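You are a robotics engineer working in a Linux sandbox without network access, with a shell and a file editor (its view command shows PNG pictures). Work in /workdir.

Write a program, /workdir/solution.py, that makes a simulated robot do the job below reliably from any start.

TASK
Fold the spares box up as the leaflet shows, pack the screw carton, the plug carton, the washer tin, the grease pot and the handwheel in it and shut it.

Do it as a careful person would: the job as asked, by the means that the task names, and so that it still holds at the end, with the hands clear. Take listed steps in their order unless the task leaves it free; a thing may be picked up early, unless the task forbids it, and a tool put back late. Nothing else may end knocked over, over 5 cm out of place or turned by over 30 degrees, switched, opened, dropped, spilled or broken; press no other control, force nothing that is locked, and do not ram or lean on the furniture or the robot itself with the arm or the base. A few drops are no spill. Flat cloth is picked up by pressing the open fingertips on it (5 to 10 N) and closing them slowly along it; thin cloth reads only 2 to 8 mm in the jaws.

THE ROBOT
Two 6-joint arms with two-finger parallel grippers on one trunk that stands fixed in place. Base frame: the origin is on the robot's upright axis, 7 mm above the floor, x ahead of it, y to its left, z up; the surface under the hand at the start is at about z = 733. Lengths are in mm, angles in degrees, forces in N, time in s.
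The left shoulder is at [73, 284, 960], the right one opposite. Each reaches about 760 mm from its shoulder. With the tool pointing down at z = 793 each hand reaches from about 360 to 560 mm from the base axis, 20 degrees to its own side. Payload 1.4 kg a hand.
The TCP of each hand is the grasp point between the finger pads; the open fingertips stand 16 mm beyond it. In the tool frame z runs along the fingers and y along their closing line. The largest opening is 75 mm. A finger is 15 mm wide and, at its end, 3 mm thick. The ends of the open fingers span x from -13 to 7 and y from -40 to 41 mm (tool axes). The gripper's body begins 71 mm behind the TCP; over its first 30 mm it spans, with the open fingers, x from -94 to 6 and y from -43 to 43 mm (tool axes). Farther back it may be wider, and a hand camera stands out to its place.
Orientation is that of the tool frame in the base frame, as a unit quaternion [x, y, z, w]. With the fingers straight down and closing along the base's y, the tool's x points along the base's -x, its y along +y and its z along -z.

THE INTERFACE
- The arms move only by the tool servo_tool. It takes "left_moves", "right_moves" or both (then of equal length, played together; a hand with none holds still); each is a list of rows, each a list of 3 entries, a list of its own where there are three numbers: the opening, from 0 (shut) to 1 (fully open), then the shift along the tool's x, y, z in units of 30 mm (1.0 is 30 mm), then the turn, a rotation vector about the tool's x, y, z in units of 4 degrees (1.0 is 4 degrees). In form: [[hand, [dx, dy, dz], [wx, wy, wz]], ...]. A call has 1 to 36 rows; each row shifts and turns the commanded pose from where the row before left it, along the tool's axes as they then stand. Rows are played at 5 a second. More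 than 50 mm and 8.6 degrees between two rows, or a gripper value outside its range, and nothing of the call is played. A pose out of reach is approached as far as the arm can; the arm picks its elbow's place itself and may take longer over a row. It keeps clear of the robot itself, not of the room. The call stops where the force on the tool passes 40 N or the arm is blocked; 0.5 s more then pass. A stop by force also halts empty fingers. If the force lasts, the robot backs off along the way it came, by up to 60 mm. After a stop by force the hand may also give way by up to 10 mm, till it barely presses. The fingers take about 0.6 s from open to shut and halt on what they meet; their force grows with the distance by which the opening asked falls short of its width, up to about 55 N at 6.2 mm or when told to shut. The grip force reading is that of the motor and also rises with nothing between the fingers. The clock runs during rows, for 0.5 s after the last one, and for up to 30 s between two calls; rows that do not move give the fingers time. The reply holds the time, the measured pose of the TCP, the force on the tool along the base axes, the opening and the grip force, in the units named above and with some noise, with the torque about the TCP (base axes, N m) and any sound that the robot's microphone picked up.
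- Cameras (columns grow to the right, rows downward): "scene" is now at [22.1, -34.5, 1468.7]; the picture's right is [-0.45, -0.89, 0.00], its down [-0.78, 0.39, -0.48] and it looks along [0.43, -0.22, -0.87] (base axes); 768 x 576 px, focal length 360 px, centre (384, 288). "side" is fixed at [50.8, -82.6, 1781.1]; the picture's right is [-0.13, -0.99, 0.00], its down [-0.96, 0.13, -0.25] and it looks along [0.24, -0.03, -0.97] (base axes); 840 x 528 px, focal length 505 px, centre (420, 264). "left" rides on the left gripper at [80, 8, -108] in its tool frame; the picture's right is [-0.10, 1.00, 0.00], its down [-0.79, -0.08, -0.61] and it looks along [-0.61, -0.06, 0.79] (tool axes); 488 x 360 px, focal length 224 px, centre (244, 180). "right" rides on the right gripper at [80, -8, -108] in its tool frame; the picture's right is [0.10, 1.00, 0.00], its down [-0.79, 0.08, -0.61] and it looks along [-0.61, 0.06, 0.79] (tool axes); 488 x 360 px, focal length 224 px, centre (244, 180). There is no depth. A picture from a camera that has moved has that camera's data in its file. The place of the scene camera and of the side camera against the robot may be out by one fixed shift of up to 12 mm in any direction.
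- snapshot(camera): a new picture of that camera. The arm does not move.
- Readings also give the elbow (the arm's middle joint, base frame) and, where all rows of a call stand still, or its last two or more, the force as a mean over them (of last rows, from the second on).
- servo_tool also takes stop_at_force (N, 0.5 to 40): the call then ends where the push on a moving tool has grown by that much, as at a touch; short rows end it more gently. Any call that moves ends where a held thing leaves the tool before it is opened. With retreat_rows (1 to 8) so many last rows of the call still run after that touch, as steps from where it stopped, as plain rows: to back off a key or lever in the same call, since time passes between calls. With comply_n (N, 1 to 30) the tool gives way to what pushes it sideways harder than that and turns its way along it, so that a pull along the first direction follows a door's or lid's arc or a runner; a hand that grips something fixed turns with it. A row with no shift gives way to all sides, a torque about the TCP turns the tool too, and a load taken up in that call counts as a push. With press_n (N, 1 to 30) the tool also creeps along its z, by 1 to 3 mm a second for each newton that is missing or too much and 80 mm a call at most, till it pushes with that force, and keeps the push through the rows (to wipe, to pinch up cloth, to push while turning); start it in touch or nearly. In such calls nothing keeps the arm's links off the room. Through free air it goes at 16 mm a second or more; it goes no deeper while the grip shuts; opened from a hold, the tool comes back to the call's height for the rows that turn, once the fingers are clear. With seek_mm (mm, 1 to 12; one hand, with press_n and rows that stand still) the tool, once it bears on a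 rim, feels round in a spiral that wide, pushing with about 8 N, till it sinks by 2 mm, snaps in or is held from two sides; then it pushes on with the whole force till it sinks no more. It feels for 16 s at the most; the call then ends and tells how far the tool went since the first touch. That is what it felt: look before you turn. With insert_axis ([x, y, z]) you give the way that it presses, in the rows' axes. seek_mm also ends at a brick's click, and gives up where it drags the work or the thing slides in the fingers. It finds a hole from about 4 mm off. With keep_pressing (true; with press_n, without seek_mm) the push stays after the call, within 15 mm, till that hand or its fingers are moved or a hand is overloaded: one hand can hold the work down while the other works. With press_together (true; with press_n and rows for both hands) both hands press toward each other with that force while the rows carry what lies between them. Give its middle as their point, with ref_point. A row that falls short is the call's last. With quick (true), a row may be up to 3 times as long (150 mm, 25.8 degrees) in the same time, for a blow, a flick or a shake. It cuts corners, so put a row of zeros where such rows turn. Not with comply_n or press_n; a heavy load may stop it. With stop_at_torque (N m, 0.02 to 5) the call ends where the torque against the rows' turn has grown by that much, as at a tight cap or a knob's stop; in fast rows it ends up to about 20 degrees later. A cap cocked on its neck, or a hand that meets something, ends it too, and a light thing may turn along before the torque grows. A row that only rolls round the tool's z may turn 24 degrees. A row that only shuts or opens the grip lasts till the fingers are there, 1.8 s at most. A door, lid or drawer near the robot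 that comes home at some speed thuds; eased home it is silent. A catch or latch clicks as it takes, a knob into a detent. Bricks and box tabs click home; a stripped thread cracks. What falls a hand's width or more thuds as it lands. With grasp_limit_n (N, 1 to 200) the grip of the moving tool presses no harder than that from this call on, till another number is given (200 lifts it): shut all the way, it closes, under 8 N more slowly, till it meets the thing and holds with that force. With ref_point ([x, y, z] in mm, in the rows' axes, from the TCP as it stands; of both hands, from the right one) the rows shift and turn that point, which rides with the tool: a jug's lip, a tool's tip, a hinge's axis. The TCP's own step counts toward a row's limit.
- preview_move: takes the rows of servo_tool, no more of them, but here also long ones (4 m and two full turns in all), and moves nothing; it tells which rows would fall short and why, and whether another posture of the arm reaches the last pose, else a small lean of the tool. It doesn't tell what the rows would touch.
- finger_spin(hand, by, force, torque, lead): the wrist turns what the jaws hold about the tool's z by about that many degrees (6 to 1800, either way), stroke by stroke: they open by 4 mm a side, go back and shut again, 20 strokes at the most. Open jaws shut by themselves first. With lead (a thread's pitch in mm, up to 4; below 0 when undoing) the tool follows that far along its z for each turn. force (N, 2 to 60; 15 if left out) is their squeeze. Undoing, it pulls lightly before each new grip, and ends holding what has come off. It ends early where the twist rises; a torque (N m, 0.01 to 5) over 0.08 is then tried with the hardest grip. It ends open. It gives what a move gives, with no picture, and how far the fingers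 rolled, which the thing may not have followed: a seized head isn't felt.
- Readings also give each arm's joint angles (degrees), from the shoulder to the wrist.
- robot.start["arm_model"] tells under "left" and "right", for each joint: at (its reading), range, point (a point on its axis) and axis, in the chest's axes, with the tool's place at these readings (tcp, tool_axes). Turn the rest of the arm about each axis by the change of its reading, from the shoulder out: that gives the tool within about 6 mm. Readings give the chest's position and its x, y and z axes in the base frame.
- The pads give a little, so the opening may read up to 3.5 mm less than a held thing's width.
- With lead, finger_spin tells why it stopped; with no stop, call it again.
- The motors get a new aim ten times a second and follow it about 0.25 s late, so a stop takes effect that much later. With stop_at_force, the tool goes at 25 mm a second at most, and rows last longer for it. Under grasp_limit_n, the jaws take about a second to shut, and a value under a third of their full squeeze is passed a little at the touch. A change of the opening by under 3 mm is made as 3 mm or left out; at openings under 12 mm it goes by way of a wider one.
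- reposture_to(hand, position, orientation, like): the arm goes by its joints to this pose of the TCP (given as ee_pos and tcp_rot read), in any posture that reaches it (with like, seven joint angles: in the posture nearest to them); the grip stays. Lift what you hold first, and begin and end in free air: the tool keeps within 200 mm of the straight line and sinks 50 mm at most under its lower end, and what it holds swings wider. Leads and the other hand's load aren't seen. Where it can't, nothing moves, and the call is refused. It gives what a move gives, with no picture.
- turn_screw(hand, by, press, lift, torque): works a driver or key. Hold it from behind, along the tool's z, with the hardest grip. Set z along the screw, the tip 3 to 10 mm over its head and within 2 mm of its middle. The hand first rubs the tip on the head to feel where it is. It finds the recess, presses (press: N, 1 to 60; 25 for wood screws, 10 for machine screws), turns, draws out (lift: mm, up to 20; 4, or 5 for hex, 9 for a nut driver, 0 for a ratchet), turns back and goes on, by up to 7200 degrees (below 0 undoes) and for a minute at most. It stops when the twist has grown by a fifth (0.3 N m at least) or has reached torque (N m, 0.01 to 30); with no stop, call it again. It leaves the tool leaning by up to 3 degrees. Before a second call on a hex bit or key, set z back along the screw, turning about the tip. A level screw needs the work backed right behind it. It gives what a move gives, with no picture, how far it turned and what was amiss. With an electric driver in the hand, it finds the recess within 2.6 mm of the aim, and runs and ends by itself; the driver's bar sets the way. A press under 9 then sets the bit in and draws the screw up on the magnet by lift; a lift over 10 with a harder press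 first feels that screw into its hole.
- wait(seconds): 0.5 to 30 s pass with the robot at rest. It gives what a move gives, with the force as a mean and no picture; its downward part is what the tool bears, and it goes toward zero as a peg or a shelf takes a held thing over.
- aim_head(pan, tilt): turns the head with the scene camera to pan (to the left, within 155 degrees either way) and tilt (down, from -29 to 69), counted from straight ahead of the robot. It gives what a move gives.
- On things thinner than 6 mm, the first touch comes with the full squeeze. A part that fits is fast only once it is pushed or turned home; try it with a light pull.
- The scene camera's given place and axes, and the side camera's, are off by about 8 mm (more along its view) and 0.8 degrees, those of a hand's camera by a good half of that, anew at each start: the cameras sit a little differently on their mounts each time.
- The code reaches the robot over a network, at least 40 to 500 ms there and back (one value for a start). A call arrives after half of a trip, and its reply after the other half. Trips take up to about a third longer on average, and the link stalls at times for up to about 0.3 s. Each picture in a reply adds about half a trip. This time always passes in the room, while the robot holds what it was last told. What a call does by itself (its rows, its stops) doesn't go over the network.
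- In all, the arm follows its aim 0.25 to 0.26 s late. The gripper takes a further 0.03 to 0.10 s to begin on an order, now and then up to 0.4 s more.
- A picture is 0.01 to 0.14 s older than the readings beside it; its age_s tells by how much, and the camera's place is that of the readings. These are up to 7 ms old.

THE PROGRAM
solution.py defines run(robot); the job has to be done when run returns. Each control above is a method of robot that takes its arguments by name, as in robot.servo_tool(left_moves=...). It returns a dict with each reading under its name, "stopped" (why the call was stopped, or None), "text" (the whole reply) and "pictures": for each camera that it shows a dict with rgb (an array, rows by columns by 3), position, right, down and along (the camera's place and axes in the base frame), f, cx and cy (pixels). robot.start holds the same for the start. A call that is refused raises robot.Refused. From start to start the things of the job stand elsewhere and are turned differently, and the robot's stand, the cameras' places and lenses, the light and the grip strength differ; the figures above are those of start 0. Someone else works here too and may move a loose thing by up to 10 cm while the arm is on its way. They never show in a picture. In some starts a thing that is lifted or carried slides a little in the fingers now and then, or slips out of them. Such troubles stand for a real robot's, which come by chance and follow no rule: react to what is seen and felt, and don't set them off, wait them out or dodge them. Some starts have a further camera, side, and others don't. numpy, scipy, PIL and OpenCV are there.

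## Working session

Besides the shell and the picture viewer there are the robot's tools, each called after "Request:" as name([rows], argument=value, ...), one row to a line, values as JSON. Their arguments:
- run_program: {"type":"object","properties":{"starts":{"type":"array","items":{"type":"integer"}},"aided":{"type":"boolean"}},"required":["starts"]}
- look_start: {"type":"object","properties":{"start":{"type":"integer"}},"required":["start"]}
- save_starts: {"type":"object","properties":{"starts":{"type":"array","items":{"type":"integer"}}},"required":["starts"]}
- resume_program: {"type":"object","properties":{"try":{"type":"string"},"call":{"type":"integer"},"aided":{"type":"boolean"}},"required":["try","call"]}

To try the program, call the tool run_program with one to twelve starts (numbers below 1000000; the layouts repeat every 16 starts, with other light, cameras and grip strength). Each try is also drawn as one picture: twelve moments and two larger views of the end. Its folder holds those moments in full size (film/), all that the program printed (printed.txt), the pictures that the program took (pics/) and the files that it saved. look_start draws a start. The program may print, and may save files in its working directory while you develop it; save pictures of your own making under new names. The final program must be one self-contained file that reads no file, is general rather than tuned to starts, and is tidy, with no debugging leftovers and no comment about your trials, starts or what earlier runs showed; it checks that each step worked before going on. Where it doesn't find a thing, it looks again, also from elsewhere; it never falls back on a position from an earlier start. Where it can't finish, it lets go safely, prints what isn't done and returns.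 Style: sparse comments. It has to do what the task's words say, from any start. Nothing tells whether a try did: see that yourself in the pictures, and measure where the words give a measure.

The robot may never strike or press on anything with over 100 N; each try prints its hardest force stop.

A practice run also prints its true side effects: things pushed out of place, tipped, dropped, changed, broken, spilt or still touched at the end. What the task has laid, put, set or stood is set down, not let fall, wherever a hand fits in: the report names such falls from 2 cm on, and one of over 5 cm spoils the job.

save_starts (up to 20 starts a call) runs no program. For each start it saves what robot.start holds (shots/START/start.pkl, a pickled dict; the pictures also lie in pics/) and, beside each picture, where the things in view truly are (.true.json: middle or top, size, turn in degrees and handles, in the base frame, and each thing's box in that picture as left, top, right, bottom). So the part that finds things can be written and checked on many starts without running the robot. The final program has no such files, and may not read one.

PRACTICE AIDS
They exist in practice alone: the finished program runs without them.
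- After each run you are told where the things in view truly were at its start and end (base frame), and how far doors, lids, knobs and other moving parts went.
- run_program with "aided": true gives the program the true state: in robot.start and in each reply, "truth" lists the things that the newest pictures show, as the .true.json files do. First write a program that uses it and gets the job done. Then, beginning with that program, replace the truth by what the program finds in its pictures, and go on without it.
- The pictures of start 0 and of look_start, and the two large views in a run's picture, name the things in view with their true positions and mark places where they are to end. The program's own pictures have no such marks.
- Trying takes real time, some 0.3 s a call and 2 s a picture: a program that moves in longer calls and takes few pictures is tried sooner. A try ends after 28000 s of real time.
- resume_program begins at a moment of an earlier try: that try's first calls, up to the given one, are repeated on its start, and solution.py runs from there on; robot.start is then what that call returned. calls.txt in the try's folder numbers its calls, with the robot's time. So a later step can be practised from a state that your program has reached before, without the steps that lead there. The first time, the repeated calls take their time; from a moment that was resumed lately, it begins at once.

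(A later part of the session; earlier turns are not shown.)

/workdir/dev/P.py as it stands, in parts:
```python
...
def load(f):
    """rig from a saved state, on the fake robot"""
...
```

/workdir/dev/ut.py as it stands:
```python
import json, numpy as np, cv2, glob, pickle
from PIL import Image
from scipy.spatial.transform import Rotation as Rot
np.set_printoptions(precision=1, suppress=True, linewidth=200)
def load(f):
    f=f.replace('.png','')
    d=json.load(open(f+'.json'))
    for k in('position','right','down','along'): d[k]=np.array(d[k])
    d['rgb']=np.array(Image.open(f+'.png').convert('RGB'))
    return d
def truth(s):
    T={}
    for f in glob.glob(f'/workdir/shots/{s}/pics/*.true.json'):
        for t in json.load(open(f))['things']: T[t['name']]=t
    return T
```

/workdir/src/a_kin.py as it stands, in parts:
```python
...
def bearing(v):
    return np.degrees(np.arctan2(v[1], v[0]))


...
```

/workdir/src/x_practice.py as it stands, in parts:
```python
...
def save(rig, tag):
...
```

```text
truly, at the start (base frame, mm): spares box middle [340.0, 200.0, 744.0], turned 67.0 degrees; screw carton middle [456.0, -81.0, 754.0], turned 53.0 degrees; spares box inside top [338.0, 200.0, 746.0], turned 67.0 degrees; plug carton middle [572.0, -178.0, 754.0], turned 119.0 degrees; washer tin middle [692.0, -66.0, 753.0], turned -22.0 degrees; grease pot middle [578.0, -76.0, 755.0], turned 117.0 degrees; handwheel middle [598.0, 23.0, 755.0], turned 178.0 degrees; spares box left side middle [290.0, 84.0, 744.0], turned to 0.0 degrees (shut 90.0, open 0.0); spares box left back ear middle [183.0, 130.0, 744.0], turned to 0.0 degrees (shut 90.0, open 0.0); spares box back wall middle [233.0, 246.0, 744.0], turned to -0.0 degrees (shut 90.0, open 0.0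); spares box left front ear middle [397.0, 37.0, 744.0], turned to -0.0 degrees (shut 90.0, open 0.0); spares box front wall middle [446.0, 153.0, 744.0], turned to -0.0 degrees (shut 90.0, open 0.0); spares box wall top middle [472.0, 142.0, 744.0], turned to -0.0 degrees (shut 90.0, open 0.0); spares box inner wall middle [497.0, 132.0, 744.0], turned to -0.0 degrees (shut 90.0, open 0.0); spares box right side middle [390.0, 315.0, 744.0], turned to 0.0 degrees (shut 90.0, open 0.0); spares box right back ear middle [284.0, 361.0, 744.0], turned to 0.0 degrees (shut 90.0, open 0.0)
truly, at the end (base frame, mm): spares box middle [573.0, 96.0, 744.0], turned 88.0 degrees; screw carton middle [597.0, 40.0, 757.0], turned -3.0 degrees; spares box inside top [572.0, 96.0, 746.0], turned 88.0 degrees; plug carton middle [603.0, 132.0, 757.0], turned 175.0 degrees; washer tin middle [528.0, 35.0, 756.0], turned 97.0 degrees; grease pot middle [525.0, 88.0, 758.0], turned 114.0 degrees; handwheel middle [537.0, 160.0, 758.0], turned -42.0 degrees; spares box right lid wing middle [348.0, 197.0, 776.0], turned to 95.5 degrees (shut 90.0, open 0.0); leaflet middle [484.0, 419.0, 890.0], turned -51.0 degrees; spares box lid flap middle [255.0, 104.0, 783.0], turned to 67.9 degrees (shut 90.0, open 0.0); spares box lid middle [347.0, 102.0, 756.0], turned to -0.5 degrees (shut 90.0, open 0.0); spares box right back ear middle [484.0, 173.0, 769.0], turned to 82.6 degrees (shut 90.0, open 0.0); spares box back wall middle [457.0, 99.0, 747.0], turned to 5.4 degrees (shut 90.0, open 0.0); spares box left lid wing middle [343.0, 6.0, 776.0], turned to 92.7 degrees (shut 90.0, open 0.0); spares box right side middle [576.0, 198.0, 769.0], turned to 89.1 degrees (shut 90.0, open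 0.0); door middle [127.0, -693.0, 1002.0], turned to 0.0 degrees (shut 0.0, open 100.0)
truly, parts that move: spares box left side turns from 90 (shut) to 0 (open) degrees: 0 at the start, 0 to 147.3 on the way, 88.6 at the end; spares box left back ear turns from 90 (shut) to 0 (open) degrees: 0 at the start, -28.7 to 157.9 on the way, 81.8 at the end; spares box back wall turns from 90 (shut) to 0 (open) degrees: -0 at the start, -0.6 to 5.4 on the way, 5.4 at the end; spares box left front ear turns from 90 (shut) to 0 (open) degrees: -0 at the start, -28.7 to 155 on the way, 89.9 at the end; spares box front wall turns from 90 (shut) to 0 (open) degrees: -0 at the start, -5.6 to 92.2 on the way, 89.5 at the end; spares box wall top turns from 90 (shut) to 0 (open) degrees: -0 at the start, -0.2 to 98.4 on the way, 79.5 at the end; spares box inner wall turns from 90 (shut) to 0 (open) degrees: -0 at the start, -0 to 110 on the way, 99.6 at the end; spares box right side turns from 90 (shut) to 0 (open) degrees: 0 at the start, 0 to 146.9 on the way, 89.1 at the end
ERR Failed('the back wall could not be folded: the arms were stopped: out of reach') ['job:2101', 'fold:1695']

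start 4: the program ran to its end; ended at 2128 s after 1083 calls; force stops 0; side effects: none; picture: runs/105_start4/film.png
truly, at the start (base frame, mm): spares box middle [277.0, 114.0, 735.0], turned 50.0 degrees; screw carton middle [582.0, 98.0, 744.0], turned -172.0 degrees; spares box inside top [276.0, 115.0, 736.0], turned 50.0 degrees; plug carton middle [528.0, -80.0, 744.0], turned 152.0 degrees; washer tin middle [643.0, -9.0, 743.0], turned -101.0 degrees; grease pot middle [614.0, -111.0, 745.0], turned -165.0 degrees; handwheel middle [527.0, -187.0, 745.0], turned -127.0 degrees; spares box back wall middle [188.0, 188.0, 735.0], turned to -0.0 degrees (shut 90.0, open 0.0); spares box left front ear middle [287.0, -58.0, 735.0], turned to -0.0 degrees (shut 90.0, open 0.0); spares box left side middle [197.0, 16.0, 735.0], turned to 0.0 degrees (shut 90.0, open 0.0); spares box front wall middle [367.0, 39.0, 735.0], turned to -0.0 degrees (shut 90.0, open 0.0); spares box right side middle [358.0, 211.0, 735.0], turned to 0.0 degrees (shut 90.0, open 0.0); spares box wall top middle [388.0, 21.0, 735.0], turned to -0.0 degrees (shut 90.0, open 0.0); spares box right back ear middle [269.0, 284.0, 735.0], turned to 0.0 degrees (shut 90.0, open 0.0); spares box inner wall middle [409.0, 4.0, 735.0], turned to 0.0 degrees (shut 90.0, open 0.0); spares box right front ear middle [448.0, 135.0, 735.0], turned to -0.0 degrees (shut 90.0, open 0.0)
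truly, at the end (base frame, mm): spares box middle [598.0, -174.0, 735.0], turned 36.0 degrees; screw carton middle [574.0, -228.0, 747.0], turned 125.0 degrees; spares box inside top [597.0, -173.0, 736.0], turned 36.0 degrees; plug carton middle [645.0, -175.0, 747.0], turned -54.0 degrees; washer tin middle [526.0, -177.0, 746.0], turned 25.0 degrees; grease pot middle [567.0, -137.0, 748.0], turned -158.0 degrees; handwheel middle [615.0, -101.0, 748.0], turned -31.0 degrees; leaflet middle [423.0, 366.0, 880.0], turned -41.0 degrees; spares box left side middle [515.0, -234.0, 759.0], turned to 89.3 degrees (shut 90.0, open 0.0); spares box left back ear middle [483.0, -142.0, 759.0], turned to 79.8 degrees (shut 90.0, open 0.0); spares box lid flap middle [410.0, 88.0, 753.0], turned to 64.1 degrees (shut 90.0, open 0.0); spares box left lid wing middle [369.0, -55.0, 735.0], turned to 0.1 degrees (shut 90.0, open 0.0); spares box back wall middle [530.0, -80.0, 735.0], turned to 0.0 degrees (shut 90.0, open 0.0); spares box wall top middle [650.0, -246.0, 784.0], turned to 79.5 degrees (shut 90.0, open 0.0); spares box lid middle [465.0, 10.0, 735.0], turned to -0.0 degrees (shut 90.0, open 0.0); spares box inner wall middle [648.0, -243.0, 761.0], turned to 99.5 degrees (shut 90.0, open 0.0)
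truly, parts that move: spares box back wall turns from 90 (shut) to 0 (open) degrees: -0 at the start, -0.7 to 0.3 on the way, 0 at the end; spares box left front ear turns from 90 (shut) to 0 (open) degrees: -0 at the start, -39.6 to 152.8 on the way, 89.6 at the end; spares box left side turns from 90 (shut) to 0 (open) degrees: 0 at the start, 0 to 150.3 on the way, 89.3 at the end; spares box front wall turns from 90 (shut) to 0 (open) degrees: -0 at the start, -6.7 to 92.1 on the way, 89.5 at the end; spares box right side turns from 90 (shut) to 0 (open) degrees: 0 at the start, 0 to 151.5 on the way, 90 at the end; spares box wall top turns from 90 (shut) to 0 (open) degrees: -0 at the start, -0 to 98.1 on the way, 79.5 at the end; spares box right back ear turns from 90 (shut) to 0 (open) degrees: 0 at the start, -44.5 to 157 on the way, 78.6 at the end; spares box inner wall turns from 90 (shut) to 0 (open) degrees: 0 at the start, 0 to 109.7 on the way, 99.5 at the end
ERR Failed('the right lid wing could not be folded: the finger slipped off the card') ['job:2101', 'fold:1695']

start 6: the program ran to its end; ended at 3079 s after 1396 calls; force stops 0; side effects: none; picture: runs/105_start6/film.png
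truly, at the start (base frame, mm): spares box middle [335.0, 76.0, 745.0], turned 51.0 degrees; screw carton middle [470.0, -177.0, 754.0], turned 123.0 degrees; spares box inside top [333.0, 77.0, 746.0], turned 51.0 degrees; plug carton middle [526.0, -247.0, 754.0], turned 160.0 degrees; washer tin middle [609.0, -49.0, 753.0], turned 41.0 degrees; grease pot middle [671.0, -262.0, 755.0], turned 34.0 degrees; handwheel middle [718.0, -99.0, 755.0], turned 64.0 degrees; spares box left front ear middle [346.0, -96.0, 745.0], turned to -0.0 degrees (shut 90.0, open 0.0); spares box back wall middle [245.0, 149.0, 745.0], turned to -0.0 degrees (shut 90.0, open 0.0); spares box left side middle [255.0, -22.0, 745.0], turned to 0.0 degrees (shut 90.0, open 0.0); spares box front wall middle [425.0, 2.0, 745.0], turned to -0.0 degrees (shut 90.0, open 0.0); spares box right side middle [414.0, 174.0, 745.0], turned to 0.0 degrees (shut 90.0, open 0.0); spares box wall top middle [447.0, -15.0, 745.0], turned to -0.0 degrees (shut 90.0, open 0.0); spares box left back ear middle [165.0, 51.0, 745.0], turned to 0.0 degrees (shut 90.0, open 0.0); spares box right back ear middle [325.0, 246.0, 745.0], turned to 0.0 degrees (shut 90.0, open 0.0); spares box right front ear middle [505.0, 99.0, 745.0], turned to -0.0 degrees (shut 90.0, open 0.0)
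truly, at the end (base frame, mm): spares box middle [462.0, -178.0, 745.0], turned 7.0 degrees; screw carton middle [415.0, -215.0, 757.0], turned 96.0 degrees; spares box inside top [462.0, -176.0, 746.0], turned 7.0 degrees; plug carton middle [508.0, -205.0, 757.0], turned 97.0 degrees; washer tin middle [400.0, -142.0, 756.0], turned 135.0 degrees; grease pot middle [456.0, -132.0, 758.0], turned 40.0 degrees; handwheel middle [532.0, -120.0, 758.0], turned 73.0 degrees; spares box left lid wing middle [365.0, -186.0, 791.0], turned to 89.8 degrees (shut 90.0, open 0.0); spares box left front ear middle [400.0, -274.0, 770.0], turned to 89.6 degrees (shut 90.0, open 0.0); spares box left side middle [361.0, -190.0, 770.0], turned to 88.7 degrees (shut 90.0, open 0.0); leaflet middle [494.0, 293.0, 891.0], turned -45.0 degrees; spares box lid flap middle [471.0, -256.0, 805.0], turned to 91.2 degrees (shut 90.0, open 0.0); spares box wall top middle [472.0, -266.0, 795.0], turned to 79.6 degrees (shut 90.0, open 0.0); spares box inner wall middle [472.0, -262.0, 771.0], turned to 99.4 degrees (shut 90.0, open 0.0); spares box front wall middle [473.0, -269.0, 770.0], turned to 89.5 degrees (shut 90.0, open 0.0); spares box lid middle [461.0, -169.0, 810.0], turned to 83.0 degrees (shut 90.0, open 0.0)
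truly, parts that move: spares box left front ear turns from 90 (shut) to 0 (open) degrees: -0 at the start, -51 to 157.8 on the way, 89.6 at the end; spares box back wall turns from 90 (shut) to 0 (open) degrees: -0 at the start, -0.6 to 90.5 on the way, 86.5 at the end; spares box left side turns from 90 (shut) to 0 (open) degrees: 0 at the start, 0 to 153.3 on the way, 88.7 at the end; spares box front wall turns from 90 (shut) to 0 (open) degrees: -0 at the start, -6.9 to 91.2 on the way, 89.5 at the end; spares box right side turns from 90 (shut) to 0 (open) degrees: 0 at the start, 0 to 148.7 on the way, 88.6 at the end; spares box wall top turns from 90 (shut) to 0 (open) degrees: -0 at the start, -0.2 to 98.7 on the way, 79.6 at the end; spares box left back ear turns from 90 (shut) to 0 (open) degrees: 0 at the start, -50.9 to 157.8 on the way, 89.3 at the end; spares box right back ear turns from 90 (shut) to 0 (open) degrees: 0 at the start, -35.1 to 156.8 on the way, 89.3 at the end

start 7: the program ran to its end; ended at 2732 s after 1332 calls; force stops 0; side effects: none; picture: runs/105_start7/film.png
truly, at the start (base frame, mm): spares box middle [331.0, 212.0, 738.0], turned 42.0 degrees; screw carton middle [481.0, -110.0, 748.0], turned 104.0 degrees; spares box inside top [330.0, 214.0, 740.0], turned 42.0 degrees; plug carton middle [554.0, -15.0, 748.0], turned 109.0 degrees; washer tin middle [599.0, 65.0, 747.0], turned 40.0 degrees; grease pot middle [653.0, -22.0, 749.0], turned -37.0 degrees; handwheel middle [611.0, -132.0, 749.0], turned 81.0 degrees; spares box back wall middle [253.0, 298.0, 738.0], turned to -0.0 degrees (shut 90.0, open 0.0); spares box front wall middle [410.0, 126.0, 738.0], turned to -0.0 degrees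 (shut 90.0, open 0.0); spares box left front ear middle [317.0, 41.0, 738.0], turned to -0.0 degrees (shut 90.0, open 0.0); spares box right side middle [425.0, 297.0, 738.0], turned to 0.0 degrees (shut 90.0, open 0.0); spares box left side middle [238.0, 127.0, 738.0], turned to 0.0 degrees (shut 90.0, open 0.0); leaflet middle [434.0, 435.0, 884.0], turned -44.0 degrees; spares box wall top middle [429.0, 106.0, 738.0], turned to -0.0 degrees (shut 90.0, open 0.0); spares box right back ear middle [346.0, 383.0, 738.0], turned to 0.0 degrees (shut 90.0, open 0.0); spares box right front ear middle [504.0, 210.0, 738.0], turned to -0.0 degrees (shut 90.0, open 0.0)
truly, at the end (base frame, mm): spares box middle [567.0, -123.0, 738.0], turned 29.0 degrees; screw carton middle [534.0, -173.0, 751.0], turned 120.0 degrees; spares box inside top [567.0, -121.0, 740.0], turned 29.0 degrees; plug carton middle [616.0, -123.0, 751.0], turned 121.0 degrees; washer tin middle [493.0, -130.0, 750.0], turned 84.0 degrees; grease pot middle [534.0, -80.0, 752.0], turned -68.0 degrees; handwheel middle [624.0, -67.0, 752.0], turned 72.0 degrees; leaflet middle [434.0, 435.0, 884.0], turned -44.0 degrees; door middle [213.0, -713.0, 996.0], turned to 0.0 degrees (shut 0.0, open 100.0); spares box lid flap middle [457.0, 73.0, 911.0], turned to 47.0 degrees (shut 90.0, open 0.0); spares box lid middle [476.0, 39.0, 817.0], turned to 53.4 degrees (shut 90.0, open 0.0); spares box left lid wing middle [400.0, -21.0, 830.0], turned to 93.1 degrees (shut 90.0, open 0.0); spares box right lid wing middle [568.0, 73.0, 830.0], turned to 91.8 degrees (shut 90.0, open 0.0)
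truly, parts that move: spares box back wall turns from 90 (shut) to 0 (open) degrees: -0 at the start, -0.1 to 39.3 on the way, 8.4 at the end; spares box front wall turns from 90 (shut) to 0 (open) degrees: -0 at the start, -0.7 to 91 on the way, 89.5 at the end; spares box left front ear turns from 90 (shut) to 0 (open) degrees: -0 at the start, -40.8 to 150.6 on the way, 89.6 at the end; spares box right side turns from 90 (shut) to 0 (open) degrees: 0 at the start, 0 to 159.4 on the way, 88.6 at the end; spares box left side turns from 90 (shut) to 0 (open) degrees: 0 at the start, 0 to 150.4 on the way, 89 at the end; spares box wall top turns from 90 (shut) to 0 (open) degrees: -0 at the start, -0.4 to 98.3 on the way, 79.6 at the end; spares box right back ear turns from 90 (shut) to 0 (open) degrees: 0 at the start, -72 to 159.2 on the way, 80.2 at the end; spares box right front ear turns from 90 (shut) to 0 (open) degrees: -0 at the start, -72 to 150.4 on the way, 89.9 at the end

start 8: the program ran to its end; ended at 442 s after 200 calls; force stops 0; side effects: none; picture: runs/105_start8/film.png
truly, at the start (base frame, mm): spares box middle [303.0, 182.0, 751.0], turned 49.0 degrees; screw carton middle [479.0, -46.0, 761.0], turned 11.0 degrees; spares box inside top [302.0, 183.0, 753.0], turned 49.0 degrees; plug carton middle [620.0, -161.0, 761.0], turned -17.0 degrees; washer tin middle [543.0, 36.0, 760.0], turned -72.0 degrees; grease pot middle [349.0, -31.0, 762.0], turned 43.0 degrees; handwheel middle [610.0, -18.0, 762.0], turned -154.0 degrees; spares box front wall middle [391.0, 106.0, 751.0], turned to -0.0 degrees (shut 90.0, open 0.0); spares box left side middle [220.0, 87.0, 751.0], turned to 0.0 degrees (shut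 90.0, open 0.0); spares box wall top middle [412.0, 88.0, 751.0], turned to -0.0 degrees (shut 90.0, open 0.0); spares box left front ear middle [309.0, 10.0, 751.0], turned to -0.0 degrees (shut 90.0, open 0.0); spares box inner wall middle [433.0, 70.0, 751.0], turned to 0.0 degrees (shut 90.0, open 0.0); spares box back wall middle [215.0, 258.0, 751.0], turned to -0.0 degrees (shut 90.0, open 0.0); spares box right side middle [385.0, 278.0, 751.0], turned to 0.0 degrees (shut 90.0, open 0.0); spares box right front ear middle [474.0, 201.0, 751.0], turned to -0.0 degrees (shut 90.0, open 0.0); leaflet middle [402.0, 391.0, 897.0], turned -40.0 degrees
truly, at the end (base frame, mm): spares box middle [315.0, 201.0, 751.0], turned 51.0 degrees; screw carton middle [479.0, -46.0, 761.0], turned 11.0 degrees; spares box inside top [314.0, 202.0, 753.0], turned 51.0 degrees; plug carton middle [620.0, -161.0, 761.0], turned -17.0 degrees; washer tin middle [543.0, 36.0, 760.0], turned -72.0 degrees; grease pot middle [349.0, -31.0, 762.0], turned 43.0 degrees; handwheel middle [610.0, -18.0, 762.0], turned -154.0 degrees; leaflet middle [406.0, 402.0, 897.0], turned -41.0 degrees; spares box back wall middle [225.0, 275.0, 751.0], turned to -0.0 degrees (shut 90.0, open 0.0); spares box right back ear middle [306.0, 372.0, 754.0], turned to 0.0 degrees (shut 90.0, open 0.0); spares box lid middle [139.0, 345.0, 751.0], turned to 0.0 degrees (shut 90.0, open 0.0); spares box right lid wing middle [211.0, 437.0, 751.0], turned to 0.0 degrees (shut 90.0, open 0.0); spares box right side middle [395.0, 298.0, 754.0], turned to 5.6 degrees (shut 90.0, open 0.0); spares box left back ear middle [146.0, 177.0, 751.0], turned to 0.0 degrees (shut 90.0, open 0.0); spares box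 left lid wing middle [63.0, 258.0, 751.0], turned to 0.0 degrees (shut 90.0, open 0.0); spares box left side middle [235.0, 104.0, 751.0], turned to 0.0 degrees (shut 90.0, open 0.0)
truly, parts that move: spares box front wall turns from 90 (shut) to 0 (open) degrees: -0 at the start, -0 to -0 on the way, 0 at the end; spares box left side turns from 90 (shut) to 0 (open) degrees: 0 at the start, 0 to 0 on the way, 0 at the end; spares box wall top turns from 90 (shut) to 0 (open) degrees: -0 at the start, -0 to -0 on the way, -0 at the end; spares box left front ear turns from 90 (shut) to 0 (open) degrees: -0 at the start, -0 to -0 on the way, 0 at the end; spares box inner wall turns from 90 (shut) to 0 (open) degrees: 0 at the start, 0 to 0 on the way, -0 at the end; spares box back wall turns from 90 (shut) to 0 (open) degrees: -0 at the start, -0 to -0 on the way, -0 at the end; spares box right side turns from 90 (shut) to 0 (open) degrees: 0 at the start, 0 to 16.6 on the way, 5.6 at the end; spares box right front ear turns from 90 (shut) to 0 (open) degrees: -0 at the start, -0 to -0 on the way, 0 at the end
ERR Failed('the right side could not be folded: the finger slipped off the card') ['job:2101', 'fold_sides:1700', 'fold:1695']

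start 9: the program ran to its end; ended at 1696 s after 734 calls; force stops 1, the hardest at 40 N; side effects: none; picture: runs/105_start9/film.png
truly, at the start (base frame, mm): spares box middle [314.0, 112.0, 751.0], turned 56.0 degrees; screw carton middle [476.0, -77.0, 760.0], turned -45.0 degrees; spares box inside top [313.0, 113.0, 752.0], turned 56.0 degrees; plug carton middle [588.0, 38.0, 760.0], turned 115.0 degrees; washer tin middle [436.0, -188.0, 759.0], turned -20.0 degrees; grease pot middle [583.0, -168.0, 761.0], turned 114.0 degrees; handwheel middle [724.0, -55.0, 761.0], turned -165.0 degrees; spares box back wall middle [218.0, 178.0, 751.0], turned to -0.0 degrees (shut 90.0, open 0.0); spares box front wall middle [410.0, 46.0, 751.0], turned to -0.0 degrees (shut 90.0, open 0.0); spares box left front ear middle [340.0, -58.0, 751.0], turned to -0.0 degrees (shut 90.0, open 0.0); spares box right side middle [385.0, 216.0, 751.0], turned to 0.0 degrees (shut 90.0, open 0.0); spares box left side middle [243.0, 8.0, 751.0], turned to 0.0 degrees (shut 90.0, open 0.0); spares box wall top middle [433.0, 30.0, 751.0], turned to -0.0 degrees (shut 90.0, open 0.0); spares box right back ear middle [290.0, 281.0, 751.0], turned to 0.0 degrees (shut 90.0, open 0.0); leaflet middle [423.0, 349.0, 896.0], turned -44.0 degrees; spares box right front ear middle [482.0, 150.0, 751.0], turned to -0.0 degrees (shut 90.0, open 0.0)
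truly, at the end (base frame, mm): spares box middle [395.0, 39.0, 751.0], turned 63.0 degrees; screw carton middle [395.0, -17.0, 763.0], turned 153.0 degrees; spares box inside top [393.0, 40.0, 752.0], turned 63.0 degrees; plug carton middle [436.0, 62.0, 763.0], turned -27.0 degrees; washer tin middle [330.0, 7.0, 762.0], turned 103.0 degrees; grease pot middle [350.0, 61.0, 764.0], turned -123.0 degrees; handwheel middle [748.0, -35.0, 761.0], turned -179.0 degrees; leaflet middle [423.0, 350.0, 896.0], turned -44.0 degrees; spares box right lid wing middle [241.0, 247.0, 751.0], turned to 0.2 degrees (shut 90.0, open 0.0); spares box right back ear middle [346.0, 147.0, 775.0], turned to 82.0 degrees (shut 90.0, open 0.0); spares box lid middle [192.0, 142.0, 751.0], turned to -0.0 degrees (shut 90.0, open 0.0); spares box back wall middle [291.0, 92.0, 751.0], turned to 0.0 degrees (shut 90.0, open 0.0); spares box right side middle [441.0, 130.0, 775.0], turned to 90.2 degrees (shut 90.0, open 0.0); spares box left side middle [349.0, -51.0, 775.0], turned to 89.9 degrees (shut 90.0, open 0.0); spares box left back ear middle [281.0, 14.0, 775.0], turned to 85.7 degrees (shut 90.0, open 0.0); spares box left lid wing middle [137.0, 39.0, 751.0], turned to 0.2 degrees (shut 90.0, open 0.0)
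truly, parts that move: spares box back wall turns from 90 (shut) to 0 (open) degrees: -0 at the start, -0.1 to 0.3 on the way, 0 at the end; spares box front wall turns from 90 (shut) to 0 (open) degrees: -0 at the start, -1.6 to 90.7 on the way, 89.5 at the end; spares box left front ear turns from 90 (shut) to 0 (open) degrees: -0 at the start, -31.2 to 154.9 on the way, 89.6 at the end; spares box right side turns from 90 (shut) to 0 (open) degrees: 0 at the start, 0 to 159.9 on the way, 90.2 at the end; spares box left side turns from 90 (shut) to 0 (open) degrees: 0 at the start, 0 to 147.9 on the way, 89.9 at the end; spares box wall top turns from 90 (shut) to 0 (open) degrees: -0 at the start, -0.1 to 98.5 on the way, 80.5 at the end; spares box right back ear turns from 90 (shut) to 0 (open) degrees: 0 at the start, -74.7 to 155.1 on the way, 82 at the end; spares box right front ear turns from 90 (shut) to 0 (open) degrees: -0 at the start, -74.7 to 155.5 on the way, 89.6 at the end
ERR Failed('not packed: handwheel') ['job:2101', 'pack_all:1845']

start 10: the program ran to its end; ended at 2487 s after 1251 calls; force stops 0; side effects: none; picture: runs/105_start10/film.png
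truly, at the start (base frame, mm): spares box middle [298.0, 169.0, 737.0], turned 45.0 degrees; screw carton middle [661.0, -117.0, 746.0], turned 13.0 degrees; spares box inside top [297.0, 170.0, 738.0], turned 45.0 degrees; plug carton middle [618.0, 126.0, 746.0], turned -63.0 degrees; washer tin middle [535.0, -16.0, 745.0], turned 118.0 degrees; grease pot middle [585.0, -165.0, 747.0], turned -120.0 degrees; handwheel middle [470.0, -129.0, 747.0], turned 168.0 degrees; spares box front wall middle [381.0, 87.0, 737.0], turned to -0.0 degrees (shut 90.0, open 0.0); spares box wall top middle [400.0, 67.0, 737.0], turned to -0.0 degrees (shut 90.0, open 0.0); spares box left side middle [209.0, 79.0, 737.0], turned to 0.0 degrees (shut 90.0, open 0.0); spares box left front ear middle [293.0, -4.0, 737.0], turned to -0.0 degrees (shut 90.0, open 0.0); spares box inner wall middle [420.0, 48.0, 737.0], turned to 0.0 degrees (shut 90.0, open 0.0); spares box right side middle [386.0, 258.0, 737.0], turned to 0.0 degrees (shut 90.0, open 0.0); spares box right front ear middle [470.0, 176.0, 737.0], turned to -0.0 degrees (shut 90.0, open 0.0); spares box back wall middle [215.0, 250.0, 737.0], turned to -0.0 degrees (shut 90.0, open 0.0); leaflet middle [403.0, 371.0, 883.0], turned -44.0 degrees
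truly, at the end (base frame, mm): spares box middle [386.0, 97.0, 737.0], turned 158.0 degrees; screw carton middle [445.0, 107.0, 749.0], turned 68.0 degrees; spares box inside top [386.0, 96.0, 738.0], turned 158.0 degrees; plug carton middle [356.0, 140.0, 749.0], turned 69.0 degrees; washer tin middle [423.0, 40.0, 748.0], turned 127.0 degrees; grease pot middle [371.0, 50.0, 750.0], turned 98.0 degrees; handwheel middle [315.0, 69.0, 750.0], turned -33.0 degrees; leaflet middle [405.0, 368.0, 883.0], turned -42.0 degrees; spares box right side middle [292.0, 135.0, 762.0], turned to 89.6 degrees (shut 90.0, open 0.0); spares box right lid wing middle [295.0, 129.0, 763.0], turned to 93.2 degrees (shut 90.0, open 0.0); spares box wall top middle [419.0, 180.0, 786.0], turned to 82.2 degrees (shut 90.0, open 0.0); spares box front wall middle [420.0, 183.0, 762.0], turned to 89.5 degrees (shut 90.0, open 0.0); spares box inner wall middle [417.0, 176.0, 763.0], turned to 96.9 degrees (shut 90.0, open 0.0); spares box lid middle [384.0, 91.0, 783.0], turned to 94.6 degrees (shut 90.0, open 0.0); spares box right back ear middle [285.0, 43.0, 762.0], turned to 89.7 degrees (shut 90.0, open 0.0); spares box left front ear middle [486.0, 153.0, 762.0], turned to 89.6 degrees (shut 90.0, open 0.0)
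truly, parts that move: spares box front wall turns from 90 (shut) to 0 (open) degrees: -0 at the start, -1.6 to 92 on the way, 89.5 at the end; spares box wall top turns from 90 (shut) to 0 (open) degrees: -0 at the start, -0.3 to 98.6 on the way, 82.2 at the end; spares box left side turns from 90 (shut) to 0 (open) degrees: 0 at the start, 0 to 146.1 on the way, 89.6 at the end; spares box left front ear turns from 90 (shut) to 0 (open) degrees: -0 at the start, -22.9 to 151.6 on the way, 89.6 at the end; spares box inner wall turns from 90 (shut) to 0 (open) degrees: 0 at the start, 0 to 110.7 on the way, 96.9 at the end; spares box right side turns from 90 (shut) to 0 (open) degrees: 0 at the start, 0 to 158.6 on the way, 89.6 at the end; spares box right front ear turns from 90 (shut) to 0 (open) degrees: -0 at the start, -70.3 to 153 on the way, 89.9 at the end; spares box back wall turns from 90 (shut) to 0 (open) degrees: -0 at the start, -0.2 to 90.5 on the way, 87.6 at the end

start 11: the program ran to its end; ended at 2236 s after 1153 calls; force stops 0; side effects: none; picture: runs/105_start11/film.png
truly, at the start (base frame, mm): spares box middle [342.0, 38.0, 747.0], turned 48.0 degrees; screw carton middle [701.0, -262.0, 756.0], turned 152.0 degrees; spares box inside top [341.0, 39.0, 748.0], turned 48.0 degrees; plug carton middle [606.0, -92.0, 756.0], turned 147.0 degrees; washer tin middle [629.0, -209.0, 755.0], turned 35.0 degrees; grease pot middle [529.0, -179.0, 757.0], turned -19.0 degrees; handwheel middle [480.0, -241.0, 757.0], turned 17.0 degrees; spares box back wall middle [256.0, 116.0, 747.0], turned to -0.0 degrees (shut 90.0, open 0.0); spares box left front ear middle [345.0, -135.0, 747.0], turned to -0.0 degrees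 (shut 90.0, open 0.0); spares box left back ear middle [172.0, 22.0, 747.0], turned to 0.0 degrees (shut 90.0, open 0.0); spares box left side middle [258.0, -56.0, 747.0], turned to 0.0 degrees (shut 90.0, open 0.0); spares box lid middle [173.0, 190.0, 747.0], turned to 0.0 degrees (shut 90.0, open 0.0); spares box right back ear middle [341.0, 209.0, 747.0], turned to 0.0 degrees (shut 90.0, open 0.0); spares box right side middle [427.0, 131.0, 747.0], turned to 0.0 degrees (shut 90.0, open 0.0); spares box front wall middle [428.0, -40.0, 747.0], turned to -0.0 degrees (shut 90.0, open 0.0); leaflet middle [485.0, 258.0, 892.0], turned -45.0 degrees
truly, at the end (base frame, mm): spares box middle [467.0, -144.0, 747.0], turned 14.0 degrees; screw carton middle [423.0, -181.0, 759.0], turned 102.0 degrees; spares box inside top [467.0, -142.0, 748.0], turned 14.0 degrees; plug carton middle [513.0, -155.0, 759.0], turned 102.0 degrees; washer tin middle [395.0, -116.0, 758.0], turned 49.0 degrees; grease pot middle [454.0, -95.0, 760.0], turned -34.0 degrees; handwheel middle [513.0, -77.0, 760.0], turned -57.0 degrees; spares box left front ear middle [419.0, -247.0, 771.0], turned to 89.6 degrees (shut 90.0, open 0.0); leaflet middle [487.0, 265.0, 892.0], turned -45.0 degrees; spares box left side middle [368.0, -169.0, 771.0], turned to 89.6 degrees (shut 90.0, open 0.0); spares box left lid wing middle [372.0, -163.0, 773.0], turned to 90.7 degrees (shut 90.0, open 0.0); spares box wall top middle [489.0, -229.0, 796.0], turned to 79.8 degrees (shut 90.0, open 0.0); spares box inner wall middle [488.0, -226.0, 773.0], turned to 99.2 degrees (shut 90.0, open 0.0); spares box front wall middle [490.0, -232.0, 771.0], turned to 89.5 degrees (shut 90.0, open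 0.0); spares box lid flap middle [487.0, -221.0, 769.0], turned to 85.2 degrees (shut 90.0, open 0.0); spares box lid middle [465.0, -137.0, 792.0], turned to 94.5 degrees (shut 90.0, open 0.0)
truly, parts that move: spares box back wall turns from 90 (shut) to 0 (open) degrees: -0 at the start, -0.2 to 90.5 on the way, 87.6 at the end; spares box left front ear turns from 90 (shut) to 0 (open) degrees: -0 at the start, -22.6 to 158.9 on the way, 89.6 at the end; spares box left back ear turns from 90 (shut) to 0 (open) degrees: 0 at the start, -22.6 to 155.6 on the way, 89.7 at the end; spares box left side turns from 90 (shut) to 0 (open) degrees: 0 at the start, 0 to 144.7 on the way, 89.6 at the end; spares box lid turns from 90 (shut) to 0 (open) degrees: 0 at the start, -0.1 to 94.5 on the way, 94.5 at the end; spares box right back ear turns from 90 (shut) to 0 (open) degrees: 0 at the start, -75.9 to 159.2 on the way, 89.8 at the end; spares box right side turns from 90 (shut) to 0 (open) degrees: 0 at the start, 0 to 160.3 on the way, 89.6 at the end; spares box front wall turns from 90 (shut) to 0 (open) degrees: -0 at the start, -4.1 to 91.7 on the way, 89.5 at the end

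start 13: the program ran to its end; ended at 1027 s after 510 calls; force stops 4, the hardest at 78 N; side effects: none; picture: runs/105_start13/film.png
truly, at the start (base frame, mm): spares box middle [295.0, 156.0, 739.0], turned 55.0 degrees; screw carton middle [515.0, -45.0, 749.0], turned 13.0 degrees; spares box inside top [294.0, 157.0, 741.0], turned 55.0 degrees; plug carton middle [574.0, -115.0, 749.0], turned -70.0 degrees; washer tin middle [636.0, 107.0, 748.0], turned 145.0 degrees; grease pot middle [684.0, -69.0, 750.0], turned 9.0 degrees; handwheel middle [581.0, 59.0, 750.0], turned -107.0 degrees; leaflet middle [391.0, 367.0, 885.0], turned -39.0 degrees; spares box back wall middle [200.0, 222.0, 739.0], turned to -0.0 degrees (shut 90.0, open 0.0); spares box front wall middle [391.0, 89.0, 739.0], turned to -0.0 degrees (shut 90.0, open 0.0); spares box left side middle [223.0, 52.0, 739.0], turned to 0.0 degrees (shut 90.0, open 0.0); spares box right side middle [367.0, 259.0, 739.0], turned to 0.0 degrees (shut 90.0, open 0.0); spares box wall top middle [414.0, 74.0, 739.0], turned to -0.0 degrees (shut 90.0, open 0.0); spares box left back ear middle [128.0, 118.0, 739.0], turned to 0.0 degrees (shut 90.0, open 0.0); spares box right back ear middle [272.0, 325.0, 739.0], turned to 0.0 degrees (shut 90.0, open 0.0); spares box left front ear middle [320.0, -15.0, 739.0], turned to -0.0 degrees (shut 90.0, open 0.0)
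truly, at the end (base frame, mm): spares box middle [349.0, 144.0, 739.0], turned 71.0 degrees; screw carton middle [515.0, -45.0, 749.0], turned 13.0 degrees; spares box inside top [347.0, 144.0, 741.0], turned 71.0 degrees; plug carton middle [574.0, -115.0, 749.0], turned -70.0 degrees; washer tin middle [636.0, 107.0, 748.0], turned 145.0 degrees; grease pot middle [684.0, -69.0, 750.0], turned 9.0 degrees; handwheel middle [581.0, 59.0, 750.0], turned -107.0 degrees; leaflet middle [377.0, 382.0, 885.0], turned -36.0 degrees; spares box right back ear middle [276.0, 286.0, 763.0], turned to -12.4 degrees (shut 90.0, open 0.0); spares box right lid wing middle [168.0, 328.0, 739.0], turned to 0.2 degrees (shut 90.0, open 0.0); spares box right side middle [383.0, 244.0, 764.0], turned to 80.8 degrees (shut 90.0, open 0.0); spares box back wall middle [239.0, 181.0, 739.0], turned to -0.1 degrees (shut 90.0, open 0.0); spares box lid middle [134.0, 217.0, 739.0], turned to 0.0 degrees (shut 90.0, open 0.0); spares box left back ear middle [206.0, 71.0, 764.0], turned to -29.9 degrees (shut 90.0, open 0.0); spares box right front ear middle [494.0, 206.0, 763.0], turned to -1.1 degrees (shut 90.0, open 0.0); spares box left side middle [316.0, 48.0, 764.0], turned to 90.6 degrees (shut 90.0, open 0.0)
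truly, parts that move: spares box back wall turns from 90 (shut) to 0 (open) degrees: -0 at the start, -0.1 to -0 on the way, -0.1 at the end; spares box front wall turns from 90 (shut) to 0 (open) degrees: -0 at the start, -0.1 to 0.2 on the way, 0 at the end; spares box left side turns from 90 (shut) to 0 (open) degrees: 0 at the start, 0 to 156.5 on the way, 90.6 at the end; spares box right side turns from 90 (shut) to 0 (open) degrees: 0 at the start, 0 to 147.1 on the way, 80.8 at the end; spares box wall top turns from 90 (shut) to 0 (open) degrees: -0 at the start, -0.1 to -0 on the way, -0.1 at the end; spares box left back ear turns from 90 (shut) to 0 (open) degrees: 0 at the start, -60.8 to 0.4 on the way, -29.9 at the end; spares box right back ear turns from 90 (shut) to 0 (open) degrees: 0 at the start, -28.5 to 0 on the way, -12.4 at the end; spares box left front ear turns from 90 (shut) to 0 (open) degrees: -0 at the start, -60.9 to 159 on the way, 82.3 at the end
ERR Failed('the right front ear could not be folded: the arms were stopped: stopped in row 12 (left hand): the force on the tool passed its limit at 40 N (the readings are from after the stop); the commanded pose is now the measured one') ['job:2101', 'fold:1695']
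```

```bash
cd /workdir; for n in 0 8 13; do echo "== $n"; cut -c1-330 runs/105_start$n/log.txt | sed -E 's/the finger slipped off the card//g; s/the arms were stopped: //g; s/the force on the tool passed its limit//g; s/  +/ /g; s/\(the readings are[^=]*one//'; echo; done
```

```text
== 0
#0 
90s <rs@54> place -67->-47 370,150,-4 slid l 60 60 slid l 19 22 slid l 6 13 plan-40 l (50, 1, -30) -60,50 slip 0 [ 94.8 7.1 -39.2] FAILED ['row 2 (row 2: the arm would meet the other arm; short by 7.0 mm and 0.0 degrees)'] DRIFT right [ 1. 1. 1.5 -3.1 0.4 0.4] g 0/-2/-1,0/5/5,1/2/2 => [-3.
252s <rs@115> plan-38 l (50, 1, -30) -60,50 peak29,-1N slip 0 [ 33.9 4.9 -17.1] FAILED ['row 1 (row 1: the arm would meet the other arm; short by 15.0 mm and 0.0 degrees)'] DRIFT right [ 0.7 1.1 1.7 -3. 0.9 -0. ] g 0/2/1,0/0/0,39/37/38 => [-2. 1.] 0 rs39/38 
336s <rs@148> place -45->-44 370,120,1 plan-45 l (50, 1, -30) -60,50 peak146,12N g -8/-6/-6,-8/-7/-8,84/84/84 peak154,13N g -11/-12/-12,-9/-9/-9,86/85/86 peak158,14N g -11/-8/-9,-9/-9/-9,86/85/86 peak158,14N g -11/-15/-15,-9/-10/-9,86/86/87 peak158,14N g -11/-8/-8,-9/-9/-9,86/85/86 peak158,14N g -11/-15/-14,-9/-10/-9,86/86/87 ['

== 8
DRIFT left [-0.4 -2.4 3. -1.5 -0.1 -0.4] #0 
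98s <rs@55> plan-30 l (0, -1, 20) -60,0 [69 STOP stopped in row 1 (left hand): the arm was blocked; the commanded pose ] [] FAILED stopped in row 1 (left hand): the arm was blocked; the commanded pose is now the measured one DRIFT left [-0.1 0.4 -0.3 -0.6 -0.6 -0.7] DRIFT right [ 1. -0.1 -1.8 2.1 0.9 
149s <rs@81> plan-28 l (-50, -1, 10) -60,-50 slip 0 [ 79.5 -27.3 -43.7] FAILED g 0/2/2,0/0/0,6/5/4 => [-1. -1.] 0 rs6/4 
201s <rs@104> plan-25 l (-50, -1, 10) -60,-50 slip 0 [ 79.5 -26.6 -46.7] FAILED g 0/0/-0,0/-1/-1,5/4/4 => [-1. -1.] -1 rs5/4 
261s <rs@131> plan-25 l (-50, -1, 10) -60,-50 slip 0 [ 79. -26.7 -46.8] FAILED g 0/-1/-0,0/1/1,5/4/4 => [-2. -1.] -1 rs5/4 
317s <rs@154> plan-24 l (-50, -1, 10) -60,-50 slip 0 [ 79.2 -27.5 -45.5] FAILED g 0/3/2,0/-1/-0,5/4/4 => [-2. -1.] -1 rs5/4 
367s <rs@177> plan-24 l (-50, -1, 10) -60,-50 slip 0 [ 77.7 -28.2 -47. ] FAILED g 0/4/4,0/2/2,6/3/3 => [-2. -0.] -1 rs6/3 rfe0/4 <err@200> ERR Failed('the right side could not be folded: ') ['job:2101', 'fold_sides:1700', 'fold:1695'] 

== 13
#0 
91s <rs@51> plan-16 l (-50, -1, 0) -60,-50 peak25,1N peak50,-1N g -0/-2/-2,0/2/2,25/26/27 peak149,7N g -11/-12/-12,0/-13/-13,84/84/84 peak150,7N g -12/-12/-12,0/-15/-15,86/88/88 g -12/-13/-13,-12/-12/-12,86/86/87 => [-2. -1.] 0 rs86/87 
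268s <ls@134> place -inf->-32 360,160,75 slid l 23 23 slid l 20 20 slid l 19 19 slid l 19 19 slid l 19 19 plan-41 r (0, -1, 20) 60,-0 slip 18 [ 77.5 2.4 -112.3] FAILED g 0/4/4,0/2/1,5/3/3 => [-2. -0.] 0 ls5/3 lfe0/4 rfe-1/-13 
445s <ls@215> plan-40 r (0, -1, 20) 60,0 peak28,-1N slip 0 [ 101.4 4.8 -104.5] FAILED g 0/3/3,0/3/3,45/39/42 => [-2. 1.] 0 ls45/42 rfe-1/-13 
513s <ls@246> plan-42 r (0, -1, 20) 60,-0 peak145,10N g -8/-10/-9,-8/-7/-7,83/84/83 peak159,12N g -32/-34/-34,-30/-29/-29,90/90/91 g -32/-29/-31,-30/-29/-29,90/91/92 => [-3. -1.] 0 ls90/92 rfe-1/-13 #1 
636s <lfe@315> plan-20 r (-5, 1, 0) 55,55 peak156,1N g 82/85/85 => [-3. -1.] 0 lfe82/85 rfe-1/-13 #2 
711s <rfe@355> plan-39 l (-5, -1, -30) -55,-165 [362 STOP stopped in row 11 (left hand): ] [] FAILED stopped in row 11 (left hand): at 78 N  DRIFT 
754s <rfe@378> plan-37 l (-5, -1, -30) -55,-165 [390 STOP stopped in row 5 (left hand): a] [] FAILED stopped in row 5 (left hand): at 40 N  DRIFT l
805s <rfe@406> plan-38 l (-5, -1, -30) -55,-165 [413 STOP stopped in row 14 (left hand): ] [] FAILED stopped in row 14 (left hand): at 49 N  DRIFT 
844s <rfe@429> plan-37 l (-5, -1, -30) -55,-165 slip 0 [ -2. -9. -20.3] FAILED g -5/-7/-7 => [-2. -0.] 0 rfe-5/-7 
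898s <rfe@458> plan-38 l (-5, -1, -30) -55,-165 slip 0 [ -1.9 -10.5 -23.4] FAILED g -1/-2/-1 => [-2. -0.] 0 rfe-1/-1 
959s <rfe@487> plan-37 l (-5, -1, -30) -55,-165 [494 STOP stopped in row 12 (left hand): ] [] FAILED stopped in row 12 (left hand): at 40 N  DRIFT 
```

```bash
cd /workdir/dev; cat > lf.py <<'E'
import P,glob,sys
from P import *
for n in (0,1,2,3,4,6,7,8,9,10,11,13):
    k=min(int(f.split('/')[-1][:-4]) for f in glob.glob(f'/workdir/runs/105_start{n}/[0-9]*.pkl'))
    S=pickle.load(open(f'/workdir/runs/105_start{n}/{k}.pkl','rb'))[0]; T=truth(n)
    if 'leaflet' not in T: continue
    B=S['bench'][0][1]; m,A,h=S['walls'][2]; off=S['box']['centre']-T['spares box']['centre']; L=T['leaflet']
    c=(np.array(L['centre'])+off)@B
    foot=(m+A@(h*(-1,0,-1)))@B
    print(n,'bench yaw %.1f leaflet yaw %.0f'%(bearing(B[:,0]),L['yaw']+90),'size',L['size'],'foot: model-true %.0f'%(foot[0]-(c[0]-60.5)),'along %.0f'%(foot[1]-c[1]),'wall-centre %.0f'%((S['bench'][0][0]@B)[0]+S['bench'][0][2][0]-c[0]))
E
python3 lf.py; cd ../runs; python3 - <<'E'
from PIL import Image
import glob
ims=[]
for n in (8,13):
    f=sorted(glob.glob(f'105_start{n}/pics/*_scene.png'),key=lambda f:int(f.split('/')[-1].split('_')[0]))[-1]
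    ims.append(Image.open(f).crop((80,110,480,410)).resize((640,480),Image.LANCZOS))
im=Image.new('RGB',(1280,480)); [im.paste(a,(640*i,0)) for i,a in enumerate(ims)]; im.save('/workdir/v/a.png')
E
```

```text
1 bench yaw 40.5 leaflet yaw 40 size [420.0, 121.0, 295.0] foot: model-true 9 along -9 wall-centre 70
7 bench yaw 47.0 leaflet yaw 46 size [420.0, 121.0, 295.0] foot: model-true -2 along -6 wall-centre 58
8 bench yaw 49.0 leaflet yaw 50 size [420.0, 121.0, 295.0] foot: model-true 7 along 520 wall-centre 67
9 bench yaw 46.0 leaflet yaw 46 size [420.0, 121.0, 295.0] foot: model-true 0 along -10 wall-centre 61
10 bench yaw 45.5 leaflet yaw 46 size [420.0, 121.0, 295.0] foot: model-true 1 along -7 wall-centre 61
11 bench yaw 45.5 leaflet yaw 45 size [420.0, 121.0, 295.0] foot: model-true 1 along -11 wall-centre 61
13 bench yaw 51.5 leaflet yaw 51 size [420.0, 121.0, 295.0] foot: model-true 6 along 508 wall-centre 67
```

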